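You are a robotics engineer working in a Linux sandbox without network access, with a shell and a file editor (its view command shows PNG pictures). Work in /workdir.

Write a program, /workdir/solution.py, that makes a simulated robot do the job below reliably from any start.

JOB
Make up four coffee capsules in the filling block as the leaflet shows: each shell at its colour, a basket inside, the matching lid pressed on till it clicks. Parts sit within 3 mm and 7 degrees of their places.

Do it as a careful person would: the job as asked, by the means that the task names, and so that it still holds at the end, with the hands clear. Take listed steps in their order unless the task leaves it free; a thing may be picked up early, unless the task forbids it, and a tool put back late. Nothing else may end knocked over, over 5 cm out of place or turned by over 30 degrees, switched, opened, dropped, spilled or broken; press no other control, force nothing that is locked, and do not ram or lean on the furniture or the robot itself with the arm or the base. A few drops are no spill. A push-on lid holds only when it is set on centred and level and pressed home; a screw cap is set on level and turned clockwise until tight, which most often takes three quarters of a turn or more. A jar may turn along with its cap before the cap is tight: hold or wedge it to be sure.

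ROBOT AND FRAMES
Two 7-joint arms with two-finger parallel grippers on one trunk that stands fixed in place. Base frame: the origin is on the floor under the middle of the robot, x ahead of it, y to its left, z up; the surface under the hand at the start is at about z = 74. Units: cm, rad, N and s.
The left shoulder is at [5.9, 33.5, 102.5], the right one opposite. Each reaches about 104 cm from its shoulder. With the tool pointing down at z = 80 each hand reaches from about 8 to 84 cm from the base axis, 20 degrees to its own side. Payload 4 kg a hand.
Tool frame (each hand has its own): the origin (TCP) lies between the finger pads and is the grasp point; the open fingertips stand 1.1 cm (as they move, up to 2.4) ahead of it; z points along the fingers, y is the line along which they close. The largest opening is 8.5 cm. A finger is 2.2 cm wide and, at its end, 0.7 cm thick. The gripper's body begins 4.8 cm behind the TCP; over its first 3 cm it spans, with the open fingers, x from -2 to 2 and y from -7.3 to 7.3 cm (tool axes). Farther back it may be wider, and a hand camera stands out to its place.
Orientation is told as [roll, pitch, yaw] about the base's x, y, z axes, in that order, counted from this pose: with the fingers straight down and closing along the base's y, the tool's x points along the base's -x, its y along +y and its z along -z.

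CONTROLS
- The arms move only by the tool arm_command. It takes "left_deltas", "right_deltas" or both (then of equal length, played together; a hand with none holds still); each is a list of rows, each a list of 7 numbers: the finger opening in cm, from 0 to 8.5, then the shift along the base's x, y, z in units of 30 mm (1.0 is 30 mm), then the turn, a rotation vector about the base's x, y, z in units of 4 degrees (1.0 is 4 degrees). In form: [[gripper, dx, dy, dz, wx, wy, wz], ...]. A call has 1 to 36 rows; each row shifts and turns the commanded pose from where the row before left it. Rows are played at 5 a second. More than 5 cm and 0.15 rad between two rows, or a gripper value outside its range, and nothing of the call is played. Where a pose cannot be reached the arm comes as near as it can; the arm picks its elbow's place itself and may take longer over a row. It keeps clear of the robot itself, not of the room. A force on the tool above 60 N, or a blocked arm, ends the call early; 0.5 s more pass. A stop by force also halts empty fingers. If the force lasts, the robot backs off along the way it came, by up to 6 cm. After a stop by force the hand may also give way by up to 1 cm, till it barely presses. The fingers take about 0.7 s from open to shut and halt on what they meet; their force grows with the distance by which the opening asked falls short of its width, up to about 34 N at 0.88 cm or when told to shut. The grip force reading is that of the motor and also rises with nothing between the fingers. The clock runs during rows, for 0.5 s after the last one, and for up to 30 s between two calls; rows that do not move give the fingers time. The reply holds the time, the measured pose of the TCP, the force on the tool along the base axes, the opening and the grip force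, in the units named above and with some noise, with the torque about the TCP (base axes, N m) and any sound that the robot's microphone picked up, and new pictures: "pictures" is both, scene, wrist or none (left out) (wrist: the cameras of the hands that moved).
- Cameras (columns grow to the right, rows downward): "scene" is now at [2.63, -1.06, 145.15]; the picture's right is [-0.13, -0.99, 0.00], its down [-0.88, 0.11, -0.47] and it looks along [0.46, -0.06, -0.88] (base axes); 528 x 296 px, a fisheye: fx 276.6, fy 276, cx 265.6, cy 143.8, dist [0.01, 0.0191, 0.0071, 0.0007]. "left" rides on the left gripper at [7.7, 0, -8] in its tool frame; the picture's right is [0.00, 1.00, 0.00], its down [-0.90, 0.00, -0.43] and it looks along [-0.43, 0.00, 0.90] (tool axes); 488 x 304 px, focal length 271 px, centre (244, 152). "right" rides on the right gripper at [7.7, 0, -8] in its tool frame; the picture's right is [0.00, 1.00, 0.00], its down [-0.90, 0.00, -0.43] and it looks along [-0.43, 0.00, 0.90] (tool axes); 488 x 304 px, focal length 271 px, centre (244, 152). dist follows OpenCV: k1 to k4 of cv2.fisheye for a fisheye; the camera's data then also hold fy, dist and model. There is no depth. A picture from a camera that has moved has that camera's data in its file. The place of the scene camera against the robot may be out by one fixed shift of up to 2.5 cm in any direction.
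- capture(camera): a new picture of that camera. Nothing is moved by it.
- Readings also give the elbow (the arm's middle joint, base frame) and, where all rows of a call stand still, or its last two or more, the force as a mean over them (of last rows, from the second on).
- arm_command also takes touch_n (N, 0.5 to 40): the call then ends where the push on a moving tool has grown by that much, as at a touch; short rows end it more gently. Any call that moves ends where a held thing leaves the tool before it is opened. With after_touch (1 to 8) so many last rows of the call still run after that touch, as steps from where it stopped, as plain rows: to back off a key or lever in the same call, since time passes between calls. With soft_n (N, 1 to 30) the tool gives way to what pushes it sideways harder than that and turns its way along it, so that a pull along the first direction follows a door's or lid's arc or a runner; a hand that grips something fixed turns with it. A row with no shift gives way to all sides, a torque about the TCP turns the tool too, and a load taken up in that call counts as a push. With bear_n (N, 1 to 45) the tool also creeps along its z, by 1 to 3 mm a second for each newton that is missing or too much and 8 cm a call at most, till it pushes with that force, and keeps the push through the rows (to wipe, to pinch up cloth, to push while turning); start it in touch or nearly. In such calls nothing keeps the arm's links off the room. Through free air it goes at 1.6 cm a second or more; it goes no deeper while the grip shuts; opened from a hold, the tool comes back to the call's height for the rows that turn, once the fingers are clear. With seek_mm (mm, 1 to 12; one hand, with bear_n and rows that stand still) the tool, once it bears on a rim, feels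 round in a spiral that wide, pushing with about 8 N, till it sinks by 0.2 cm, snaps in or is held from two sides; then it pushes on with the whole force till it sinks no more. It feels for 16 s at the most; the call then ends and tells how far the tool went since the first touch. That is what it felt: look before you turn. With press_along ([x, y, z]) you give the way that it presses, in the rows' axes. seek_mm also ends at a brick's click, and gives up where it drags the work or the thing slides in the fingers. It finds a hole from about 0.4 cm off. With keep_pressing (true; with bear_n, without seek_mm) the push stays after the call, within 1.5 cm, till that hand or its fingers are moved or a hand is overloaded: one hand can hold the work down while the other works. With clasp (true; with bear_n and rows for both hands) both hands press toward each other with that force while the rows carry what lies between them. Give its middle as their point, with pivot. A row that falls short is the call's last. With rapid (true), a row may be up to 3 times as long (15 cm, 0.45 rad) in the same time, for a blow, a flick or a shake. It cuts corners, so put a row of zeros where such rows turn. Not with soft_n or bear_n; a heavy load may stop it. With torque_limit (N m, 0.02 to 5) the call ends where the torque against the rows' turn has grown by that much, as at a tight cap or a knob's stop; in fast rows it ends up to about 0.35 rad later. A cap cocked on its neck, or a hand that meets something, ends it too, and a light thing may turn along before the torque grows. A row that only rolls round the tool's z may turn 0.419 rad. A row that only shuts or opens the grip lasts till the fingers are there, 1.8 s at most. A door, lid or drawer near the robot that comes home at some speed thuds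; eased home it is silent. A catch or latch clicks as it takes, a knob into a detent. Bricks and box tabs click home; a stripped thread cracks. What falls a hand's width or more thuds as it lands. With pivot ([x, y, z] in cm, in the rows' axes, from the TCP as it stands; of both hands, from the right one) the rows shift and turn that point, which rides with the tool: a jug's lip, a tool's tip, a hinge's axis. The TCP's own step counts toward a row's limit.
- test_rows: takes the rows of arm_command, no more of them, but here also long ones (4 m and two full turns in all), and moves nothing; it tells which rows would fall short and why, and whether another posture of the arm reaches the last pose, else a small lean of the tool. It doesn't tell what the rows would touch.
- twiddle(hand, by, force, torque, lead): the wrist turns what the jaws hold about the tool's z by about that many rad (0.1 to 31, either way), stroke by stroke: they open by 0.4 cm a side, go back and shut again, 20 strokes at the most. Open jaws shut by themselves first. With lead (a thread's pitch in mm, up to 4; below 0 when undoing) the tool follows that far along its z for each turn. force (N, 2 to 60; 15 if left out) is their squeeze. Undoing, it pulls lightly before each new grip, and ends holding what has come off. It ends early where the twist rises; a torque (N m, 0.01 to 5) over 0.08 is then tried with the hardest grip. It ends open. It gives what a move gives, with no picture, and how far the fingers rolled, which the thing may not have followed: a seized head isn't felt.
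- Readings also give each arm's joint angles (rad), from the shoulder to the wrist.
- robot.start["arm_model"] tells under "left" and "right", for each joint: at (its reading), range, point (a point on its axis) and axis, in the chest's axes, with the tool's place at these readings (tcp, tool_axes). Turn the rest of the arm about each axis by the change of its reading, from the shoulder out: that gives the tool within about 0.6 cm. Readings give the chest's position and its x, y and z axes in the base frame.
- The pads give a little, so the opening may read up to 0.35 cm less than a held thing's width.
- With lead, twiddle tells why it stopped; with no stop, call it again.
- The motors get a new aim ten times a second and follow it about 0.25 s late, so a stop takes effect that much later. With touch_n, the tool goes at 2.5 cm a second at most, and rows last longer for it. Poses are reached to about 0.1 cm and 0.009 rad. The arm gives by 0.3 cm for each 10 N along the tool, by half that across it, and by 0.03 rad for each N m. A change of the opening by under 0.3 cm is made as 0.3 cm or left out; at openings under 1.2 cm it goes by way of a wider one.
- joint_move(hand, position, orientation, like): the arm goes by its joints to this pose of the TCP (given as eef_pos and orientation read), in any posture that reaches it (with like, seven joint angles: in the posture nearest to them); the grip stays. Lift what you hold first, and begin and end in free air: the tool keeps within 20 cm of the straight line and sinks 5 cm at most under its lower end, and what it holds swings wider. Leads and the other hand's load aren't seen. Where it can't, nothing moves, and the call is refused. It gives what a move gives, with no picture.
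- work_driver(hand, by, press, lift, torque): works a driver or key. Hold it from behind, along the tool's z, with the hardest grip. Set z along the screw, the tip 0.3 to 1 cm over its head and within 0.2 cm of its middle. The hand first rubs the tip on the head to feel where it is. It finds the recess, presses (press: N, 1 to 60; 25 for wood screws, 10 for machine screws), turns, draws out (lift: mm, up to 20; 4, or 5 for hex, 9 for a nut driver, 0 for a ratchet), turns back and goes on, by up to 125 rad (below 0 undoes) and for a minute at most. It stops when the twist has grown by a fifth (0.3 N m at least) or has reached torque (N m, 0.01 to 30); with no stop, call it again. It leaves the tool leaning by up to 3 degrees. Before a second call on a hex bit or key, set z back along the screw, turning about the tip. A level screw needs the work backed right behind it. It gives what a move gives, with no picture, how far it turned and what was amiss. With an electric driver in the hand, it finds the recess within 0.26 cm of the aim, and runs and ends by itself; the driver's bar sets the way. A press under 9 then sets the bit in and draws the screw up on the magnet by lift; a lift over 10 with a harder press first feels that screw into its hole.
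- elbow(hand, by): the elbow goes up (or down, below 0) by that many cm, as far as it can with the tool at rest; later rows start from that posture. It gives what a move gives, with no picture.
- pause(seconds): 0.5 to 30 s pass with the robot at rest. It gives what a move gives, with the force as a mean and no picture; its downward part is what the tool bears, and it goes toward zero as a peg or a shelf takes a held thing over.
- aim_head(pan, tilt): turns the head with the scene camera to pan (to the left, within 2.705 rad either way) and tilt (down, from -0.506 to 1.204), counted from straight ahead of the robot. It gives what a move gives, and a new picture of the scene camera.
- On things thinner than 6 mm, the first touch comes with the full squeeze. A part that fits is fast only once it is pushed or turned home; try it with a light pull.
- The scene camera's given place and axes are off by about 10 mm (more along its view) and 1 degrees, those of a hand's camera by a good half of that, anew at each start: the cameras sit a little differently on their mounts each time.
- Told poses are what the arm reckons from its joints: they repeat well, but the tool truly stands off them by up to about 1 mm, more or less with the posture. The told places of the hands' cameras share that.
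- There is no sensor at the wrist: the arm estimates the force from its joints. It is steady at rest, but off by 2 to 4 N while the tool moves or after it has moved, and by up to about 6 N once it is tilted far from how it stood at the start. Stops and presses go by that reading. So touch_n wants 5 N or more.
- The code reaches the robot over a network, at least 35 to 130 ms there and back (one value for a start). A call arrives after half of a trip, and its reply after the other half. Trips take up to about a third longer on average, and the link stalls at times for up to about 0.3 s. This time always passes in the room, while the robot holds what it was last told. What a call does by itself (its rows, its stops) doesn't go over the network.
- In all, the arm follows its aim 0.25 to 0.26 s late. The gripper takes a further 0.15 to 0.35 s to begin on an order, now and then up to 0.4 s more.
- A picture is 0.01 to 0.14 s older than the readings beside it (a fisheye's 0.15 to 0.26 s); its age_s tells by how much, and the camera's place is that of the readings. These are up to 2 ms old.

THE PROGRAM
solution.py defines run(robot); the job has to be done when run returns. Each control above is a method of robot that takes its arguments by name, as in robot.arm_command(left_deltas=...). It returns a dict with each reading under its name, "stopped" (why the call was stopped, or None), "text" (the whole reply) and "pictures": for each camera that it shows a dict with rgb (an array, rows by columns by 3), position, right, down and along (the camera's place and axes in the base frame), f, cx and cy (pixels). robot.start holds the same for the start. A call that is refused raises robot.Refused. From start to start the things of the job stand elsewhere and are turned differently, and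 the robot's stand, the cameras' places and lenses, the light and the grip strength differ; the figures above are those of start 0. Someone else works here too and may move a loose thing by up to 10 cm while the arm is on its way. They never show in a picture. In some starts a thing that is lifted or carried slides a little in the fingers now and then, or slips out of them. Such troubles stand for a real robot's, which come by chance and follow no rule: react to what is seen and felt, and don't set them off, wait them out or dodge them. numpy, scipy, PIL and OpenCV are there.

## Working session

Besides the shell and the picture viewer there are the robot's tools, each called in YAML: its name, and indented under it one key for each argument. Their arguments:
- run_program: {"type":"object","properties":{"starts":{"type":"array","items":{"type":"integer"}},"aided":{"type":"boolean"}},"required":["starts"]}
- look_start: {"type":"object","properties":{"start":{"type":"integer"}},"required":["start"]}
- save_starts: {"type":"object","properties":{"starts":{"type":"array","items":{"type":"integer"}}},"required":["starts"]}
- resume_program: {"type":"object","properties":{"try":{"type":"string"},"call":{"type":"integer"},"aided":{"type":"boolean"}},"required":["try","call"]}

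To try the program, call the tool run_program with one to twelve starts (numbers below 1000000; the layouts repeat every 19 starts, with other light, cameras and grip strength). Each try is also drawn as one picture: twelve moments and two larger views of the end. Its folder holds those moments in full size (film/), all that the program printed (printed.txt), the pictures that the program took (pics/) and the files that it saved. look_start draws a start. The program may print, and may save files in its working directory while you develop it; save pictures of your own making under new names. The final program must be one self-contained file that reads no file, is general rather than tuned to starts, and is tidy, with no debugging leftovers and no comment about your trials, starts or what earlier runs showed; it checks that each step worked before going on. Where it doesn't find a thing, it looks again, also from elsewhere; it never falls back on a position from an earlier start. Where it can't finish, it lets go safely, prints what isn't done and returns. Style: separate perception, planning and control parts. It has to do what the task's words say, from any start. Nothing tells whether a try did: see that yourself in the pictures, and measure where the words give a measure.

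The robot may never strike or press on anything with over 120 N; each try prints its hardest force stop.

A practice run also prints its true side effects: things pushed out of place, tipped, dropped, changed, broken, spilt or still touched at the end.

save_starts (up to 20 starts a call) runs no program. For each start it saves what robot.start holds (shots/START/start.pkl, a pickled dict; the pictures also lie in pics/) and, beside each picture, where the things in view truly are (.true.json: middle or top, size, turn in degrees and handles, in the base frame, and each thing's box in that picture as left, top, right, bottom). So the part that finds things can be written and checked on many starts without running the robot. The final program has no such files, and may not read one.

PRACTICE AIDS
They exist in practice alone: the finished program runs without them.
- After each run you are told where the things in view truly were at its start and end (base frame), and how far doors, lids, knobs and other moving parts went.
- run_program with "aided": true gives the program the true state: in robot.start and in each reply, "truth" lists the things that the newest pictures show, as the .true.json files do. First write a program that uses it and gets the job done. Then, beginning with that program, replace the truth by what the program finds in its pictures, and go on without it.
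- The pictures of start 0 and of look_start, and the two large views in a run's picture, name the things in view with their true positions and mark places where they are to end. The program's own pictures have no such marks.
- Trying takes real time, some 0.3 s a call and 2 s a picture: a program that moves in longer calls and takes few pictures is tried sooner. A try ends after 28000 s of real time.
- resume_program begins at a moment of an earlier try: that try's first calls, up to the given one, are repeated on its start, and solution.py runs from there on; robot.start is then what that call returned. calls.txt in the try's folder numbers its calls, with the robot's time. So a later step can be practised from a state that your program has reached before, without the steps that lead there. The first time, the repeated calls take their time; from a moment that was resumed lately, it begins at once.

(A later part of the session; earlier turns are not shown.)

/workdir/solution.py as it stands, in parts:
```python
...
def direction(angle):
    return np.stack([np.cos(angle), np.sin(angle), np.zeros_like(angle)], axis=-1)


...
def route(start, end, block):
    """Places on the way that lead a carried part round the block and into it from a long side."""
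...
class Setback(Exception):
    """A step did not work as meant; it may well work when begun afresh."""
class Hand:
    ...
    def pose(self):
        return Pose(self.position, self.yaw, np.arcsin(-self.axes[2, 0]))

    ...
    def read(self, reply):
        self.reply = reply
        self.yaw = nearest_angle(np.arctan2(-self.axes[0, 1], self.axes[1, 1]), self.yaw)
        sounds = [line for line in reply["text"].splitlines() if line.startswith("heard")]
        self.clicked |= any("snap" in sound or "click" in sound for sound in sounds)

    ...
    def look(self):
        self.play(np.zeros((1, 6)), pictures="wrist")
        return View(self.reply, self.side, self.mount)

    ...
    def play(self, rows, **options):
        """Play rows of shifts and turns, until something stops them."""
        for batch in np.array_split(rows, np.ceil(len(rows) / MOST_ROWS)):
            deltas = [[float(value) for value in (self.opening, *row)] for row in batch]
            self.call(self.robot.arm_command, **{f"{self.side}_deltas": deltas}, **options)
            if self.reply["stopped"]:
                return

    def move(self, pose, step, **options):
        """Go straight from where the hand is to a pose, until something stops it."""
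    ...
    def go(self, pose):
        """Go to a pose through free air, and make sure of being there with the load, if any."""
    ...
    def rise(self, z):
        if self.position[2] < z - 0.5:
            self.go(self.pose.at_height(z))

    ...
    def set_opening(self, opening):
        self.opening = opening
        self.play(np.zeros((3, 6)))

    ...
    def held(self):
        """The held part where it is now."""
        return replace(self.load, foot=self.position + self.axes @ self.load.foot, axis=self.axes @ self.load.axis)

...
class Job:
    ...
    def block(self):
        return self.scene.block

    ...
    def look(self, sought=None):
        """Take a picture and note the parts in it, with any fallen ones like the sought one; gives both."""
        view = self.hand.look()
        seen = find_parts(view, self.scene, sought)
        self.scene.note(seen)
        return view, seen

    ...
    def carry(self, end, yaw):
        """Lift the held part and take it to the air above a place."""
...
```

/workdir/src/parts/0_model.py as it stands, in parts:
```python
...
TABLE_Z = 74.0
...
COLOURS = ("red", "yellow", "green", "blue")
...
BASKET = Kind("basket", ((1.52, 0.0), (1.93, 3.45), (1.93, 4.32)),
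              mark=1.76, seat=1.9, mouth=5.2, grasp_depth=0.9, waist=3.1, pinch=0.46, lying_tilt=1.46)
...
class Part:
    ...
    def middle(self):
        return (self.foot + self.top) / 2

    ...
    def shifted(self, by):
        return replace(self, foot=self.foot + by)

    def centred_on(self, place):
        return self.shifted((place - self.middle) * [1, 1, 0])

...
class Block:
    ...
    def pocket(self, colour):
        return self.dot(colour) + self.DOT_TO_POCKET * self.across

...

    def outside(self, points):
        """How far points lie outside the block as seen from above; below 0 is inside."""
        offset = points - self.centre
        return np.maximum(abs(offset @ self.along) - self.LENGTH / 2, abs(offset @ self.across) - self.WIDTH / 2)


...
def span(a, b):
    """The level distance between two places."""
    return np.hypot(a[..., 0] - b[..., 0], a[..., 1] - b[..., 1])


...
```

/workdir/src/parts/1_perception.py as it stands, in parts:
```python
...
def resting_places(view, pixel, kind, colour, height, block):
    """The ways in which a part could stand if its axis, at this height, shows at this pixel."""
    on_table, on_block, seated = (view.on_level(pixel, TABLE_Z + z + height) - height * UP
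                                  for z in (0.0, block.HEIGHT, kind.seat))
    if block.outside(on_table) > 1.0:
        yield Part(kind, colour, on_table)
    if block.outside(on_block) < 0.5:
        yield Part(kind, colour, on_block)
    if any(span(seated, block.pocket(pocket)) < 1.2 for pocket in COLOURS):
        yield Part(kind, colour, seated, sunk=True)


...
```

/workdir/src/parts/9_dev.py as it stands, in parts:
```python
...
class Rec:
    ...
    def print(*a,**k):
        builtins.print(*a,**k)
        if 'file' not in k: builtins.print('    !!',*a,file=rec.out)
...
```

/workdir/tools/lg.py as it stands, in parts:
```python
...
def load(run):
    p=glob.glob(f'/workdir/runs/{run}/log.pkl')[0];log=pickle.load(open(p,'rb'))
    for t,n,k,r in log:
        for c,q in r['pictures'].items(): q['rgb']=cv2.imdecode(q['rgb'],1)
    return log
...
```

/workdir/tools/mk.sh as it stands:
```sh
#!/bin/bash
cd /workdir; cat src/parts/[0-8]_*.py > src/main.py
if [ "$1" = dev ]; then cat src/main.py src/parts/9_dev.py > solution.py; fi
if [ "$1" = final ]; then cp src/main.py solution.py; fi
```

```bash
cd /workdir; for r in 023_start104 023_start7; do grep -E -B4 "!! .*(moved|no longer)" runs/$r/trace.txt | cut -c1-210; done; grep -h "still_there" runs/023_*/trace.txt | grep -E "tilt (1[0-9][0-9]|[5-9][0-9])" | cut -c1-130
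```

```text
    M in_place shell score 0.96 moved [-0.02 -0.02  0.04] tilt 0.0 err [-0.08 -0.11  0.04] 0
330 598.0 blue basket pick/travel/go r [52.88, -0.91, 85.94] [-0.009, 0.0, -0.093] F [1.3, -1.0, 0.8] gap 5.25 0.1  
331 598.8 blue basket pick/look/look r [52.83, -0.89, 85.98] [-0.005, 0.0, -0.092] F [1.2, -1.0, 1.3] gap 5.25 0.0  
    P ['br.b [54.2 -1.6 78.1] 0.93', 'br.b [54.5 -9.1 78.1] 0.92', 'br.b [53.6  6.  78.1] 0.87', 'bl.s [ 55.2 -16.5  77.4] 0.72']
    !! basket of the blue capsule: it is no longer where it was seen
89 155.8 pick/lower/lower l [71.4, 14.86, 79.8] [0.002, -0.548, 0.232] F [0.5, -0.1, 2.5] gap 5.31 0.1  
    L 0.11 None
90 156.8 pick/still_there/look l [71.41, 14.87, 79.75] [0.002, -0.548, 0.234] F [0.1, -0.4, 1.9] gap 5.31 0.0  
    M still_there basket score 0.34 moved [-0.04  0.03 -0.03] tilt 0.0 err [-0.15  0.18 -0.1 ] 0
    !! lay failed it has moved
--
98 171.1 red shell pick/go l [58.8, 24.85, 85.93] [0.002, 0.003, 0.338] F [2.0, -2.0, 1.0] gap 6.53 0.1  
99 172.1 red shell pick/go l [58.84, 24.83, 80.48] [0.002, 0.003, 0.336] F [0.6, -0.8, 1.2] gap 6.53 0.0  
100 172.8 red shell pick/still_there/look l [58.85, 24.84, 80.46] [0.002, 0.0, 0.338] F [0.3, -0.3, 1.6] gap 6.53 0.1  
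    M still_there shell score 0.00 moved [0. 0. 0.] tilt 0.0
    !! shell of the red capsule: it has moved
    M still_there shell score 0.96 moved [-0.01  0.02 -0.01] tilt 73.0 err [ 0.03 -0.14  0.01] 75
    M still_there shell score 0.94 moved [ 0.    0.04 -0.02] tilt 73.0 err [ 0.03 -0.1  -0.  ] 75
    M still_there basket score 0.89 moved [ 0.02  0.05 -0.04] tilt 81.6 err [ 0.1   0.01 -0.05] 84
    M still_there basket score 0.82 moved [ 0.11  0.08 -0.01] tilt 81.6 err [ 0.21  0.09 -0.06] 84
    M still_there shell score 0.92 moved [-0.01 -0.01  0.  ] tilt 180.0 err [ 0.01 -0.1   0.01] 180
    M still_there shell score 0.98 moved [ 0.02  0.   -0.01] tilt 180.0 err [ 0.03 -0.1   0.  ] 180
    M still_there shell score 0.96 moved [ 0.03 -0.01  0.01] tilt 75.1 err [ 0.09 -0.03  0.01] 75
    M still_there shell score 0.95 moved [-0.02 -0.14  0.01] tilt 75.1 err [ 0.07 -0.17  0.01] 75
    M still_there basket score 0.86 moved [ 0.1   0.11 -0.02] tilt 180.0 err [-0.05 -0.12  0.04] 180
    M still_there basket score 0.88 moved [ 0.08  0.06 -0.01] tilt 180.0 err [ 0.03 -0.06  0.03] 180
    M still_there basket score 0.95 moved [-0.04 -0.07  0.01] tilt 83.7 err [-0.   -0.13 -0.02] 84
    M still_there basket score 1.00 moved [-0.02  0.03 -0.05] tilt 83.7 err [-0.02 -0.1  -0.07] 84
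    M still_there shell score 0.90 moved [-0.01  0.07 -0.  ] tilt 75.1 err [-0.04  0.13 -0.03] 77
    M still_there shell score 0.80 moved [ 0.01 -0.03  0.02] tilt 75.1 err [-0.03  0.1  -0.01] 77
    M still_there shell score 0.89 moved [ 0.06  0.   -0.  ] tilt 180.0 err [-0.04  0.13  0.  ] 180
    M still_there shell score 0.84 moved [-0.04  0.    0.02] tilt 180.0 err [-0.08  0.13  0.03] 180
    M still_there shell score 0.97 moved [ 0.01  0.05 -0.04] tilt 75.1 err [-0.06  0.11 -0.07] 77
    M still_there shell score 0.78 moved [ 0.03 -0.08  0.06] tilt 75.1 err [-0.02  0.02 -0.  ] 77
```

```bash
cd /workdir; cat > tools/scores.py <<'E'
import sys,glob,re,numpy as np
S={}
for pat in sys.argv[1:]:
  for d in sorted(glob.glob(f'/workdir/runs/{pat}_*')):
    last=''
    for l in open(d+'/trace.txt'):
        if l[0].isdigit(): last=l
        m=re.match(r'    M (\w+) (\w+) score (\S+)',l)
        if m and float(m[3])>.45 and 'line_up' not in (last if m[1]=='in_place' else ''): S.setdefault((m[1],m[2]),[]).append((float(m[3]),d.split('start')[-1],last.split()[0]))
for k,v in sorted(S.items()): print(k,len(v),'median',np.median([x[0] for x in v]),sorted(v)[:4])
E
python3 tools/scores.py 022
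```

```text
('held', 'basket') 91 median 0.96 [(0.87, '109', '152'), (0.88, '104', '174'), (0.89, '109', '150'), (0.9, '101', '247')]
('held', 'lid') 89 median 0.99 [(0.95, '107', '276'), (0.95, '109', '243'), (0.96, '105', '339'), (0.96, '109', '307')]
('held', 'shell') 97 median 0.85 [(0.68, '107', '109'), (0.7, '108', '141'), (0.72, '101', '161'), (0.72, '101', '163')]
('in_place', 'basket') 79 median 0.9 [(0.87, '102', '205'), (0.87, '107', '228'), (0.89, '101', '255'), (0.89, '102', '183')]
('in_place', 'lid') 78 median 0.96 [(0.88, '101', '312'), (0.9, '103', '282'), (0.9, '107', '283'), (0.9, '110', '283')]
('in_place', 'shell') 82 median 0.96 [(0.81, '102', '164'), (0.83, '105', '92'), (0.85, '107', '163'), (0.86, '101', '233')]
('still_there', 'basket') 80 median 0.84 [(0.73, '103', '149'), (0.74, '101', '238'), (0.74, '103', '147'), (0.75, '101', '240')]
('still_there', 'lid') 78 median 0.92 [(0.81, '103', '326'), (0.85, '107', '298'), (0.85, '107', '327'), (0.86, '101', '351')]
('still_there', 'shell') 82 median 0.885 [(0.7, '103', '104'), (0.72, '102', '124'), (0.73, '108', '109'), (0.75, '101', '152')]
```

```bash
cd /workdir; python3 - <<'E'
def sub(f,a,b,n=1):
    p='src/parts/'+f;s=open(p).read();assert s.count(a)==n,(f,a,s.count(a));open(p,'w').write(s.replace(a,b))
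P='1_perception.py'
sub(P,'''    if block.outside(on_block) < 0.5:
''','''    if block.outside(on_block) < 0.5 and block.from_pockets(on_block) > block.POCKET_RADIUS:
''')
sub(P,'''    if any(span(seated, block.pocket(pocket)) < 1.2 for pocket in COLOURS):
''','''    if block.from_pockets(seated) < 1.2:
''')
sub('0_model.py','''    def outside(self, points):''','''    def from_pockets(self, point):
        return min(span(point, self.pocket(colour)) for colour in self.colours)

    def outside(self, points):''')
E
cat > tools/hook2.py <<'E'
def HOOK(job):
    put=job.put;state={'rng':None,'did':set()}
    def dropping_put(goal,yaw):
        if state['rng'] is None:
            state['rng']=np.random.RandomState(int(job.block.middle[0]*1000+job.hand.mount[0]*1e4)%100000)
        rng=state['rng'];key=(goal.kind.name,round(goal.foot[1]/3))
        first=key not in state['did'];state['did'].add(key)
        if first and rng.rand()<DROP_P[goal.kind.name]:
            hand=job.hand;way=route(hand.held.middle,goal.middle,job.block)
            if way:
                d=rng.uniform(*DROP_D);u=(way[-1]-goal.middle)*[1,1,0];u/=np.linalg.norm(u)
                at=goal.middle+d*u
                job.carry(way[-1],yaw);hand.go(hand.pose.shifted((at+1.3*u-hand.held.middle)*[1,1,0]))
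                part=hand.held;hand.load=None;hand.opening+=1.5
                hand.play(np.tile(np.r_[-u*1.3/3,0,0,0],(3,1)));job.strayed=part.centred_on(hand.position)
                hand.rise(TABLE_Z+24);hand.look()
                T=[t for t in hand.reply.get('truth',[]) if t['name'].endswith(goal.kind.name) and (goal.kind is BASKET or t['name'].startswith(goal.colour))]
                T=sorted(T,key=lambda t:span(np.array(t['centre']),at))[:1]
                for t in T:
                    c=np.array(t['centre'])-goal.middle
                    print('DROP',goal.kind.name,'d %.1f'%d,'-> along %.1f across %.1f z %.1f tilt'%(c@job.block.along,c@job.block.across,t['centre'][2]),t['tilt'])
                raise Setback('dropped')
        return put(goal,yaw)
    job.put=dropping_put
E
tools/mk.sh dev; (cat tools/hook2.py; echo "DROP_P={'shell':.5,'basket':.6,'lid':.6};DROP_D=(0,6)"; echo "TRIES=5;ROUNDS=1") >> solution.py
```

```text
(no output)
```

run_program:
  starts: [0,1,2,4]
  aided: true

```text
start 0: the program ran to its end; ended at 1238 s after 696 calls; force stops 0; side effects: none; picture: runs/024_start0/film.png
truly, at the start (base frame, cm): filling block middle [53.6, 1.9, 75.7], turned -91.0 degrees; red capsule shell middle [67.4, 27.6, 75.8], turned -67.0 degrees; filled coffee basket middle [70.4, 11.2, 76.2], turned -30.0 degrees; yellow capsule shell middle [56.2, 26.1, 75.8], turned -11.0 degrees; filled coffee basket middle [63.5, 1.9, 76.2], turned 45.0 degrees; green capsule shell middle [56.1, 37.7, 75.8], turned -93.0 degrees; filled coffee basket middle [72.8, -2.4, 76.2], turned -63.0 degrees; blue capsule shell middle [37.5, 24.2, 75.8], turned 18.0 degrees; filled coffee basket middle [70.2, -14.5, 76.2], turned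 -112.0 degrees; red capsule lid middle [53.6, -27.8, 75.0], turned 85.0 degrees; yellow capsule lid middle [64.7, -33.1, 75.0], turned 121.0 degrees; green capsule lid middle [37.8, -19.7, 75.0], turned -91.0 degrees; blue capsule lid middle [67.3, -22.3, 75.0], turned -48.0 degrees
truly, at the end (base frame, cm): filling block middle [53.6, 1.9, 75.7], turned -91.0 degrees; green capsule shell middle [53.7, -1.9, 77.4], turned -94.0 degrees; filled coffee basket middle [53.6, -1.9, 78.0], turned -54.0 degrees; blue capsule shell middle [53.6, -9.3, 77.4], turned 6.0 degrees; filled coffee basket middle [53.6, -9.3, 78.0], turned -126.0 degrees; red capsule lid middle [54.2, 13.0, 79.6], turned -87.0 degrees; yellow capsule lid middle [53.9, 5.5, 79.6], turned -88.0 degrees; green capsule lid middle [53.7, -1.9, 79.6], turned 148.0 degrees; blue capsule lid middle [53.6, -9.3, 79.6], turned 177.0 degrees
DROP shell d 3.9 -> along 0.1 across -3.3 z 79.2 tilt 0
shell of the blue capsule: dropped
shell of the blue capsule: it sat askew
DROP basket d 5.1 -> along -0.0 across 8.0 z 76.2 tilt 0
basket of the blue capsule: dropped
DROP lid d 4.1 -> along -1.0 across 11.4 z 75.0 tilt 180
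lid of the red capsule: dropped
DROP lid d 1.0 -> along -0.4 across 8.1 z 75.0 tilt 180
lid of the yellow capsule: dropped
DROP lid d 1.2 -> along -0.3 across -10.2 z 75.0 tilt 180
lid of the green capsule: dropped
DROP lid d 3.6 -> along 0.1 across 13.2 z 75.0 tilt 180
lid of the blue capsule: dropped
all four capsules are made up
calls 697 sim 1237.5 cpu 82

start 1: the program ran to its end; ended at 949 s after 575 calls; force stops 0; side effects: none; picture: runs/024_start1/film.png
truly, at the start (base frame, cm): filling block middle [59.3, 9.9, 75.7], turned -94.0 degrees; red capsule shell middle [64.7, 36.4, 75.8], turned -80.0 degrees; filled coffee basket middle [74.9, 28.3, 76.2], turned -46.0 degrees; yellow capsule shell middle [46.1, 19.9, 75.8], turned 163.0 degrees; filled coffee basket middle [70.0, 13.9, 76.2], turned 32.0 degrees; green capsule shell middle [77.5, 41.4, 75.8], turned -164.0 degrees; filled coffee basket middle [76.0, 6.4, 76.2], turned -79.0 degrees; blue capsule shell middle [43.7, 33.2, 75.8], turned 80.0 degrees; filled coffee basket middle [69.4, 4.0, 76.2], turned -143.0 degrees; red capsule lid middle [48.2, -16.6, 75.0], turned 15.0 degrees; yellow capsule lid middle [47.8, -26.0, 75.0], turned 126.0 degrees; green capsule lid middle [40.4, -7.7, 75.0], turned 21.0 degrees; blue capsule lid middle [57.8, -12.2, 75.0], turned -171.0 degrees
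truly, at the end (base frame, cm): filling block middle [59.3, 9.9, 75.7], turned -94.0 degrees; red capsule shell middle [60.3, 21.1, 77.4], turned -33.0 degrees; yellow capsule shell middle [59.9, 13.6, 77.4], turned -133.0 degrees; filled coffee basket middle [59.3, 6.2, 78.0], turned 38.0 degrees; green capsule shell middle [59.2, 6.2, 77.4], turned -167.0 degrees; filled coffee basket middle [58.7, -1.4, 78.0], turned -173.0 degrees; blue capsule shell middle [58.7, -1.4, 77.4], turned 81.0 degrees; red capsule lid middle [60.3, 21.1, 79.8], turned -113.0 degrees; yellow capsule lid middle [59.9, 13.6, 79.6], turned 167.0 degrees; green capsule lid middle [59.2, 6.2, 79.6], turned 15.0 degrees; blue capsule lid middle [58.7, -1.4, 79.6], turned -163.0 degrees
DROP shell d 3.1 -> along 0.2 across 3.1 z 79.2 tilt 0
shell of the red capsule: dropped
shell of the red capsule: it sat askew
DROP shell d 4.2 -> along -0.0 across -4.1 z 79.2 tilt 0
shell of the yellow capsule: dropped
shell of the yellow capsule: it sat askew
DROP basket d 4.6 -> along 0.3 across 8.1 z 76.2 tilt 0
basket of the red capsule: dropped
DROP basket d 2.1 -> along -0.1 across -0.0 z 78.0 tilt 0
basket of the yellow capsule: dropped
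DROP basket d 1.7 -> along -7.6 across 0.0 z 78.0 tilt 0
basket of the green capsule: dropped
basket of the blue capsule: it has moved
DROP lid d 5.2 -> along 0.0 across -13.6 z 75.0 tilt 180
lid of the red capsule: dropped
lid of the yellow capsule: the right hand did not get to [62. 13. 98.]
all four capsules are made up
calls 576 sim 948.6 cpu 69

start 2: the program ran to its end; ended at 735 s after 461 calls; force stops 0; side effects: none; picture: runs/024_start2/film.png
truly, at the start (base frame, cm): filling block middle [51.0, 15.7, 75.7], turned -87.0 degrees; red capsule shell middle [52.2, 36.1, 75.8], turned -2.0 degrees; filled coffee basket middle [62.2, 27.6, 76.2], turned -108.0 degrees; yellow capsule shell middle [36.1, 19.9, 75.8], turned 34.0 degrees; filled coffee basket middle [70.0, 21.8, 76.2], turned -161.0 degrees; green capsule shell middle [62.2, 35.0, 75.8], turned -84.0 degrees; filled coffee basket middle [62.8, 15.3, 76.2], turned -69.0 degrees; blue capsule shell middle [43.4, 43.2, 75.8], turned 16.0 degrees; filled coffee basket middle [63.4, -1.9, 76.2], turned -154.0 degrees; red capsule lid middle [35.0, -18.3, 75.0], turned 18.0 degrees; yellow capsule lid middle [63.7, -16.7, 75.0], turned -4.0 degrees; green capsule lid middle [41.5, -9.1, 75.0], turned -80.0 degrees; blue capsule lid middle [56.3, -10.5, 75.0], turned 87.0 degrees; leaflet middle [88.3, 12.9, 87.3], turned -91.0 degrees
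truly, at the end (base frame, cm): filling block middle [51.0, 15.7, 75.7], turned -87.0 degrees; red capsule shell middle [50.7, 27.0, 77.4], turned 3.0 degrees; yellow capsule shell middle [51.2, 19.5, 77.4], turned 115.0 degrees; filled coffee basket middle [51.9, 4.3, 78.0], turned -171.0 degrees; green capsule shell middle [51.6, 11.9, 77.4], turned -14.0 degrees; blue capsule shell middle [51.9, 4.4, 77.4], turned 9.0 degrees; red capsule lid middle [50.8, 27.0, 79.8], turned 76.0 degrees; yellow capsule lid middle [51.1, 19.5, 79.8], turned 41.0 degrees; green capsule lid middle [51.6, 11.9, 79.6], turned -54.0 degrees; blue capsule lid middle [51.9, 4.4, 79.6], turned 102.0 degrees
DROP shell d 2.7 -> along -0.1 across -2.8 z 79.2 tilt 0
shell of the yellow capsule: dropped
shell of the yellow capsule: it sat askew
DROP shell d 2.9 -> along 0.0 across 2.6 z 79.2 tilt 0
shell of the green capsule: dropped
shell of the green capsule: it sat askew
DROP basket d 2.1 -> along -7.5 across -0.1 z 78.0 tilt 0
basket of the green capsule: dropped
lid of the yellow capsule: the right hand did not get to [59. 20. 84.]
all four capsules are made up
calls 462 sim 734.7 cpu 53

start 4: the program ran to its end; ended at 810 s after 464 calls; force stops 0; side effects: none; picture: runs/024_start4/film.png
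truly, at the start (base frame, cm): filling block middle [56.5, -0.8, 75.7], turned -88.0 degrees; red capsule shell middle [64.6, 27.6, 75.8], turned 15.0 degrees; filled coffee basket middle [66.9, 8.4, 76.2], turned -75.0 degrees; yellow capsule shell middle [45.4, 19.2, 75.8], turned 138.0 degrees; filled coffee basket middle [66.0, 1.7, 76.2], turned -116.0 degrees; green capsule shell middle [57.5, 36.8, 75.8], turned -23.0 degrees; filled coffee basket middle [73.5, 0.2, 76.2], turned 165.0 degrees; blue capsule shell middle [51.5, 28.6, 75.8], turned 170.0 degrees; filled coffee basket middle [74.0, -7.3, 76.2], turned -86.0 degrees; red capsule lid middle [56.8, -26.2, 75.0], turned -49.0 degrees; yellow capsule lid middle [67.8, -41.9, 75.0], turned 37.0 degrees; green capsule lid middle [47.6, -26.8, 75.0], turned -21.0 degrees; blue capsule lid middle [68.6, -14.5, 75.0], turned -175.0 degrees
truly, at the end (base frame, cm): filling block middle [56.5, -0.8, 75.7], turned -88.0 degrees; red capsule shell middle [56.2, 10.4, 78.3], turned 24.0 degrees; yellow capsule shell middle [56.6, 2.9, 77.4], turned -133.0 degrees; filled coffee basket middle [57.1, -11.9, 78.0], turned -138.0 degrees; green capsule shell middle [56.9, -4.5, 77.4], turned -25.0 degrees; filled coffee basket middle [63.4, 1.0, 75.8], turned -98.0 degrees; blue capsule shell middle [57.0, -12.0, 77.4], turned -179.0 degrees; filled coffee basket middle [56.9, -4.5, 78.0], turned -93.0 degrees; red capsule lid middle [56.8, -26.2, 75.0], turned -49.0 degrees; yellow capsule lid middle [56.6, 2.9, 79.6], turned 38.0 degrees; green capsule lid middle [56.9, -4.5, 79.6], turned 5.0 degrees; blue capsule lid middle [57.0, -12.0, 79.6], turned -168.0 degrees
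DROP shell d 1.5 -> along 0.0 across -0.1 z 78.3 tilt 40
shell of the red capsule: dropped
shell of the red capsule: it is no longer where it was seen
shell of the red capsule: it is no longer where it was seen
shell of the red capsule: it is no longer where it was seen
shell of the red capsule: it is no longer where it was seen
DROP shell d 4.0 -> along -0.0 across -3.9 z 79.2 tilt 0
shell of the yellow capsule: dropped
shell of the yellow capsule: it sat askew
DROP basket d 5.8 -> along -2.1 across 8.6 z 75.8 tilt 84
basket of the yellow capsule: dropped
basket of the green capsule: it has moved
DROP basket d 0.2 -> along 0.1 across 0.2 z 78.0 tilt 0
basket of the green capsule: dropped
DROP basket d 4.1 -> along -7.5 across 0.1 z 78.0 tilt 0
basket of the blue capsule: dropped
DROP lid d 0.4 -> along 0.0 across 0.1 z 79.8 tilt 0
lid of the yellow capsule: dropped
not done: shell of the red capsule, basket of the red capsule, lid of the red capsule
calls 465 sim 809.8 cpu 70
```

```bash
cd /workdir; for r in 024_start1 024_start2; do grep -B5 "did not get" runs/$r/trace.txt | cut -c1-260; done; cat > /tmp/s.py <<'E'
import glob,pickle,numpy as np
for d in sorted(glob.glob('runs/*/log.pkl')):
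    L=pickle.load(open(d,'rb'));tg=None
    for i,(t,n,k,r) in enumerate(L):
        if 'grip' in t: tg=r['time'];g=r
        if r.get('stopped') and 'left the tool' in r['stopped'] and tg:
            s='left' if 'left_deltas' in k else 'right'
            print(d.split('/')[1],t[:28],'dt %.1f'%(r['time']-.5-tg),'moved',np.round(np.array(r[s+'_eef_pos'])-g[s+'_eef_pos'],0))
E
python3 /tmp/s.py
```

```text
495 823.7 yellow lid go r [57.83, 13.65, 84.09] [0.004, -0.1, 0.323] F [-0.6, 0.6, -0.2] gap 5.04 41.3  
496 824.9 yellow lid r [61.68, 13.48, 84.07] [0.003, -0.096, 0.323] F [0.3, -0.2, 0.1] gap 5.32 0.0  
497 826.8 yellow lid rise/go r [61.68, 13.33, 96.11] [0.002, -0.107, 0.323] F [-0.9, 0.3, 0.7] gap 5.32 0.0  ['right hand out of reach, approached as far as the arm can: row 5 (row 5: joint 4 at its en']
498 827.5 yellow lid rise/go r [61.54, 13.23, 96.48] [0.002, -0.107, 0.323] F [-0.9, 0.3, 0.7] gap 5.32 0.1  ['right hand out of reach, approached as far as the arm can: row 1 (row 1: joint 4 at its en']
499 828.4 yellow lid rise/go r [61.48, 13.21, 96.89] [0.003, -0.108, 0.323] F [0.0, 1.3, 0.7] gap 5.32 0.0  ['right hand out of reach, approached as far as the arm can: row 1 (row 1: joint 4 at its en']
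    !! lid of the yellow capsule: the right hand did not get to [62. 13. 98.]
355 552.2 yellow lid carry/go r [63.78, -16.84, 84.13] [0.002, 0.0, -0.218] F [1.2, 1.0, -3.5] gap 5.04 33.3  
356 555.7 yellow lid carry/go r [61.23, 2.08, 84.01] [-0.005, -0.002, 0.185] F [0.1, -0.5, -1.3] gap 5.04 33.6  
357 558.7 yellow lid carry/go r [59.16, 16.49, 84.01] [-0.005, -0.01, 0.494] F [2.7, -0.5, -3.5] gap 5.04 33.3  ['right hand out of reach, approached as far as the arm can: row 12 (row 12: joint 4 at its ']
358 559.5 yellow lid carry/go r [59.07, 16.77, 84.11] [-0.002, -0.012, 0.504] F [1.8, -1.7, -1.4] gap 5.04 33.3  ['right hand out of reach, approached as far as the arm can: row 1 (row 1: joint 4 at its en']
359 560.2 yellow lid carry/go r [58.91, 17.08, 83.98] [0.007, -0.014, 0.515] F [3.0, -0.5, -0.3] gap 5.04 34.2  ['right hand out of reach, approached as far as the arm can: row 1 (row 1: joint 4 at its en']
    !! lid of the yellow capsule: the right hand did not get to [59. 20. 84.]Traceback (most recent call last):
  File "/tmp/s.py", line 4, in <module>
    for i,(t,n,k,r) in enumerate(L):
          ^^^^^^^^^
ValueError: not enough values to unpack (expected 4, got 2)
```

```bash
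cd /workdir; sed -i "s/    L=pickle.load(open(d,'rb'));tg=None/    L=pickle.load(open(d,'rb'));tg=None\n    if len(L[0])!=4: continue/" /tmp/s.py; python3 /tmp/s.py; grep -l "not between\|slipped\|lost" runs/*/printed.txt | wc -l; ls -d runs/* | wc -l
```

```text
017_start47 green basket put/carry/go dt 3.4 moved [-8. -2.  7.]
017_start47 blue basket put_down/carry/g dt 1.0 moved [-0.  0.  7.]
017_start47 yellow lid put/carry/go dt 5.4 moved [-9. 22.  8.]
018_start22 blue basket put_down/carry/g dt 1.2 moved [-0.  0.  8.]
021_start12 put_down/carry/go dt 3.7 moved [ -6. -12.   8.]
022_start104 blue basket put/carry/go dt 5.1 moved [-11. -17.   7.]
7
66
```

```bash
cd /workdir; cat > tools/hook3.py <<'E'
def HOOK(job):
    put=job.put;st={'rng':None,'n':{}}
    def dropping_put(goal,yaw):
        if st['rng'] is None: st['rng']=np.random.RandomState(int(job.block.middle[0]*1000+job.hand.mount[0]*1e4)%100000)
        rng=st['rng'];col=min(COLOURS,key=lambda c:span(job.block.pocket(c),goal.foot));key=(goal.kind.name,col)
        n=st['n'][key]=st['n'].get(key,0)+1
        if n<=DROPS[goal.kind.name].get(col,0):
            hand=job.hand;d=rng.uniform(*DROP_D[goal.kind.name]);u=direction(job.block.heading+np.pi/2*rng.choice([-1,1])+rng.uniform(-.3,.3))
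            at=goal.middle+d*u
            job.carry(goal.middle,yaw);hand.move(hand.pose.shifted((at-hand.held.middle)*[1,1,0]),1.3)
            part=hand.held;hand.load=None;hand.set_opening(hand.opening+1.5);job.strayed=part.centred_on(hand.position)
            hand.look()
            T=[t for t in hand.reply.get('truth',[]) if t['name'].endswith(goal.kind.name) and (goal.kind is BASKET or t['name'].startswith(goal.colour))]
            T=[t for t in T if goal.kind is not BASKET or t['tilt']>3 or span(np.array(t['centre']),at)<5]
            for t in T[:1]:
                c=np.array(t['centre'])-goal.middle
                print('D',goal.kind.name[0],'%.1f>'%d,'%.1f %.1f %.1f t'%(c@job.block.along,c@job.block.across,c[2]),t['tilt'])
            raise Setback('drop')
        return put(goal,yaw)
    job.put=dropping_put
    import builtins
    op=builtins.print
    def quiet(*a,**k):
        if 'file' in k or not any(w in str(a[0]) for w in (': drop','askew')): op(*a,**k)
    builtins.print=quiet
E
tools/mk.sh dev; (cat tools/hook3.py; echo "A=dict.fromkeys(COLOURS,2);DROPS={'shell':{'red':3},'basket':{'yellow':3,'green':3},'lid':A};DROP_D={'shell':(.6,2.2),'basket':(.8,3.2),'lid':(.5,2.)}"; echo "TRIES=8;ROUNDS=1") >> solution.py
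```

```text
(no output)
```

run_program:
  starts: [5,8,9]
  aided: true

```text
start 5: the program ran to its end; ended at 1519 s after 806 calls; force stops 0; side effects: none; picture: runs/025_start5/film.png
truly, at the start (base frame, cm): filling block middle [50.7, 5.9, 75.7], turned -95.0 degrees; red capsule shell middle [54.9, 28.3, 75.8], turned -87.0 degrees; filled coffee basket middle [63.6, 18.3, 76.2], turned 174.0 degrees; yellow capsule shell middle [40.7, 28.8, 75.8], turned -3.0 degrees; filled coffee basket middle [67.7, 7.2, 76.2], turned 108.0 degrees; green capsule shell middle [68.6, 36.6, 75.8], turned 17.0 degrees; filled coffee basket middle [65.6, 0.2, 76.2], turned -73.0 degrees; blue capsule shell middle [50.4, 46.0, 75.8], turned -1.0 degrees; filled coffee basket middle [57.4, -16.0, 76.2], turned -100.0 degrees; red capsule lid middle [49.4, -31.6, 75.0], turned 171.0 degrees; yellow capsule lid middle [69.6, -19.6, 75.0], turned -126.0 degrees; green capsule lid middle [29.2, -13.4, 75.0], turned -151.0 degrees; blue capsule lid middle [47.8, -18.8, 75.0], turned 95.0 degrees
truly, at the end (base frame, cm): 
D s 1.7> -0.2 1.5 1.8 t 0
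D s 2.0> 0.3 1.9 1.8 t 0
D s 1.0> 0.2 -0.3 0.9 t 36
D b 2.2> 4.3 10.1 -2.0 t 180
D b 2.7> 4.3 10.1 -2.0 t 180
D b 1.0> 4.1 10.1 -2.0 t 180
basket of the yellow capsule: the shell is no longer in its place
D b 2.8> -4.7 11.2 -2.0 t 180
D b 1.9> -4.8 11.2 -2.0 t 180
basket of the green capsule: the fingers met something on the way down
lid of the red capsule: it was not found within reach
lid of the blue capsule: it has moved
lid of the blue capsule: it is no longer where it was seen
lid of the blue capsule: it has moved
not done: shell of the yellow capsule, basket of the yellow capsule, basket of the green capsule, lid of the red capsule, lid of the yellow capsule, lid of the green capsule, lid of the blue capsule
calls 807 sim 1518.7 cpu 137

start 8: the program ran to its end; ended at 944 s after 486 calls; force stops 0; side effects: none; picture: runs/025_start8/film.png
truly, at the start (base frame, cm): filling block middle [52.9, -0.6, 75.7], turned -89.0 degrees; red capsule shell middle [65.4, 14.6, 75.8], turned 44.0 degrees; filled coffee basket middle [68.4, 6.1, 76.2], turned -94.0 degrees; yellow capsule shell middle [37.2, 10.4, 75.8], turned 167.0 degrees; filled coffee basket middle [68.4, -2.3, 76.2], turned -44.0 degrees; green capsule shell middle [46.6, 20.7, 75.8], turned -110.0 degrees; filled coffee basket middle [61.9, 3.6, 76.2], turned -172.0 degrees; blue capsule shell middle [59.5, 31.5, 75.8], turned 169.0 degrees; filled coffee basket middle [65.5, -13.4, 76.2], turned -24.0 degrees; red capsule lid middle [39.1, -35.4, 75.0], turned -97.0 degrees; yellow capsule lid middle [58.1, -39.2, 75.0], turned 57.0 degrees; green capsule lid middle [40.9, -23.0, 75.0], turned 23.0 degrees; blue capsule lid middle [53.6, -25.6, 75.0], turned 176.0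 degrees
truly, at the end (base frame, cm): filling block middle [52.9, -0.6, 75.7], turned -89.0 degrees; red capsule shell middle [52.7, 10.7, 78.2], turned 141.0 degrees; filled coffee basket middle [68.4, 6.1, 76.2], turned -94.0 degrees; yellow capsule shell middle [53.1, 3.1, 77.4], turned -134.0 degrees; filled coffee basket middle [53.7, -11.8, 78.0], turned -46.0 degrees; green capsule shell middle [53.2, -4.3, 77.4], turned -88.0 degrees; filled coffee basket middle [53.1, 3.0, 78.0], turned 178.0 degrees; blue capsule shell middle [53.6, -11.8, 77.4], turned 179.0 degrees; filled coffee basket middle [53.5, -4.3, 80.3], turned -17.0 degrees; red capsule lid middle [39.1, -35.4, 75.0], turned -97.0 degrees; yellow capsule lid middle [46.6, 3.7, 76.6], turned 110.0 degrees; green capsule lid middle [40.9, -23.0, 75.0], turned 23.0 degrees; blue capsule lid middle [55.8, -11.9, 79.9], turned -164.0 degrees
D s 1.9> -0.5 1.7 1.8 t 0
shell of the red capsule: it is no longer where it was seen
shell of the red capsule: it is no longer where it was seen
D s 1.6> 0.1 -0.2 0.8 t 34
shell of the red capsule: it is no longer where it was seen
shell of the red capsule: it is no longer where it was seen
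shell of the red capsule: it is no longer where it was seen
shell of the yellow capsule: it has moved
D b 1.2> 0.3 -0.1 -0.1 t 0
D b 1.0> -0.1 0.3 2.2 t 56
basket of the green capsule: the shell is no longer in its place
D l 1.8> -0.9 -6.4 -3.1 t 57
lid of the yellow capsule: it was not found within reach
D l 1.8> 0.1 2.2 0.2 t 45
lid of the blue capsule: it was not found within reach
not done: shell of the red capsule, shell of the green capsule, basket of the red capsule, basket of the green capsule, lid of the red capsule, lid of the yellow capsule, lid of the green capsule, lid of the blue capsule
calls 487 sim 944.2 cpu 92

start 9: the program ran to its end; ended at 1465 s after 725 calls; force stops 0; side effects: none; picture: runs/025_start9/film.png
truly, at the start (base frame, cm): filling block middle [54.2, -5.3, 75.7], turned -87.0 degrees; red capsule shell middle [68.3, 15.8, 75.8], turned -28.0 degrees; filled coffee basket middle [76.3, 5.2, 76.2], turned 32.0 degrees; yellow capsule shell middle [39.4, 6.9, 75.8], turned -154.0 degrees; filled coffee basket middle [74.4, -2.4, 76.2], turned 17.0 degrees; green capsule shell middle [56.1, 32.8, 75.8], turned -69.0 degrees; filled coffee basket middle [64.7, -17.7, 76.2], turned 143.0 degrees; blue capsule shell middle [43.5, 25.7, 75.8], turned -110.0 degrees; filled coffee basket middle [74.7, -8.9, 76.2], turned -2.0 degrees; red capsule lid middle [51.5, -41.5, 75.0], turned 42.0 degrees; yellow capsule lid middle [73.0, -27.9, 75.0], turned 99.0 degrees; green capsule lid middle [60.5, -34.4, 75.0], turned 0.0 degrees; blue capsule lid middle [74.0, -17.4, 75.0], turned -41.0 degrees
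truly, at the end (base frame, cm): filling block middle [54.2, -5.3, 75.7], turned -87.0 degrees; red capsule shell middle [54.1, 5.9, 78.3], turned -24.0 degrees; filled coffee basket middle [39.1, -18.0, 75.8], turned -149.0 degrees; yellow capsule shell middle [54.3, -1.6, 77.4], turned -105.0 degrees; filled coffee basket middle [64.1, -6.1, 75.8], turned 84.0 degrees; green capsule shell middle [54.7, -9.1, 77.4], turned -65.0 degrees; filled coffee basket middle [55.0, -16.7, 78.0], turned 94.0 degrees; blue capsule shell middle [55.1, -16.6, 77.4], turned -156.0 degrees; filled coffee basket middle [54.4, -1.6, 78.0], turned -33.0 degrees; red capsule lid middle [51.5, -41.5, 75.0], turned 42.0 degrees; yellow capsule lid middle [47.9, -3.6, 76.6], turned 89.0 degrees; green capsule lid middle [60.5, -34.4, 75.0], turned 0.0 degrees; blue capsule lid middle [35.2, -4.3, 75.0], turned 77.0 degrees
D s 1.4> 0.1 0.4 0.9 t 37
shell of the red capsule: it was not found within reach
D b 1.6> -1.6 -9.4 -2.3 t 84
D b 3.2> 2.8 -11.2 -2.0 t 180
D b 1.5> 0.9 16.4 -2.0 t 180
D b 2.8> 8.0 -16.1 -2.3 t 84
D l 1.5> 1.7 -6.6 -3.0 t 123
lid of the yellow capsule: it is no longer where it was seen
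lid of the yellow capsule: it is no longer where it was seen
lid of the yellow capsule: it is no longer where it was seen
lid of the yellow capsule: it is no longer where it was seen
lid of the yellow capsule: it is no longer where it was seen
lid of the yellow capsule: it is no longer where it was seen
lid of the yellow capsule: it was not found within reach
D l 1.6> 1.8 8.7 -4.6 t 180
D l 0.8> 1.8 7.2 -4.6 t 180
not done: shell of the red capsule, basket of the red capsule, basket of the green capsule, lid of the red capsule, lid of the yellow capsule, lid of the green capsule, lid of the blue capsule
calls 726 sim 1465.0 cpu 133
```

```bash
cd /workdir && wc -l src/parts/*.py && cat tools/mk.sh && ls runs | tail -20
```

```text
  230 src/parts/0_model.py
  404 src/parts/1_perception.py
  244 src/parts/2_planning.py
  155 src/parts/3_control.py
  333 src/parts/4_job.py
   58 src/parts/9_dev.py
 1424 total
#!/bin/bash
cd /workdir; cat src/parts/[0-8]_*.py > src/main.py
if [ "$1" = dev ]; then cat src/main.py src/parts/9_dev.py > solution.py; fi
if [ "$1" = final ]; then cp src/main.py solution.py; fi
021_start3
022_start101
022_start102
022_start103
022_start104
022_start105
022_start106
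022_start107
022_start108
022_start109
022_start110
023_start104
023_start7
024_start0
024_start1
024_start2
024_start4
025_start5
025_start8
025_start9
```

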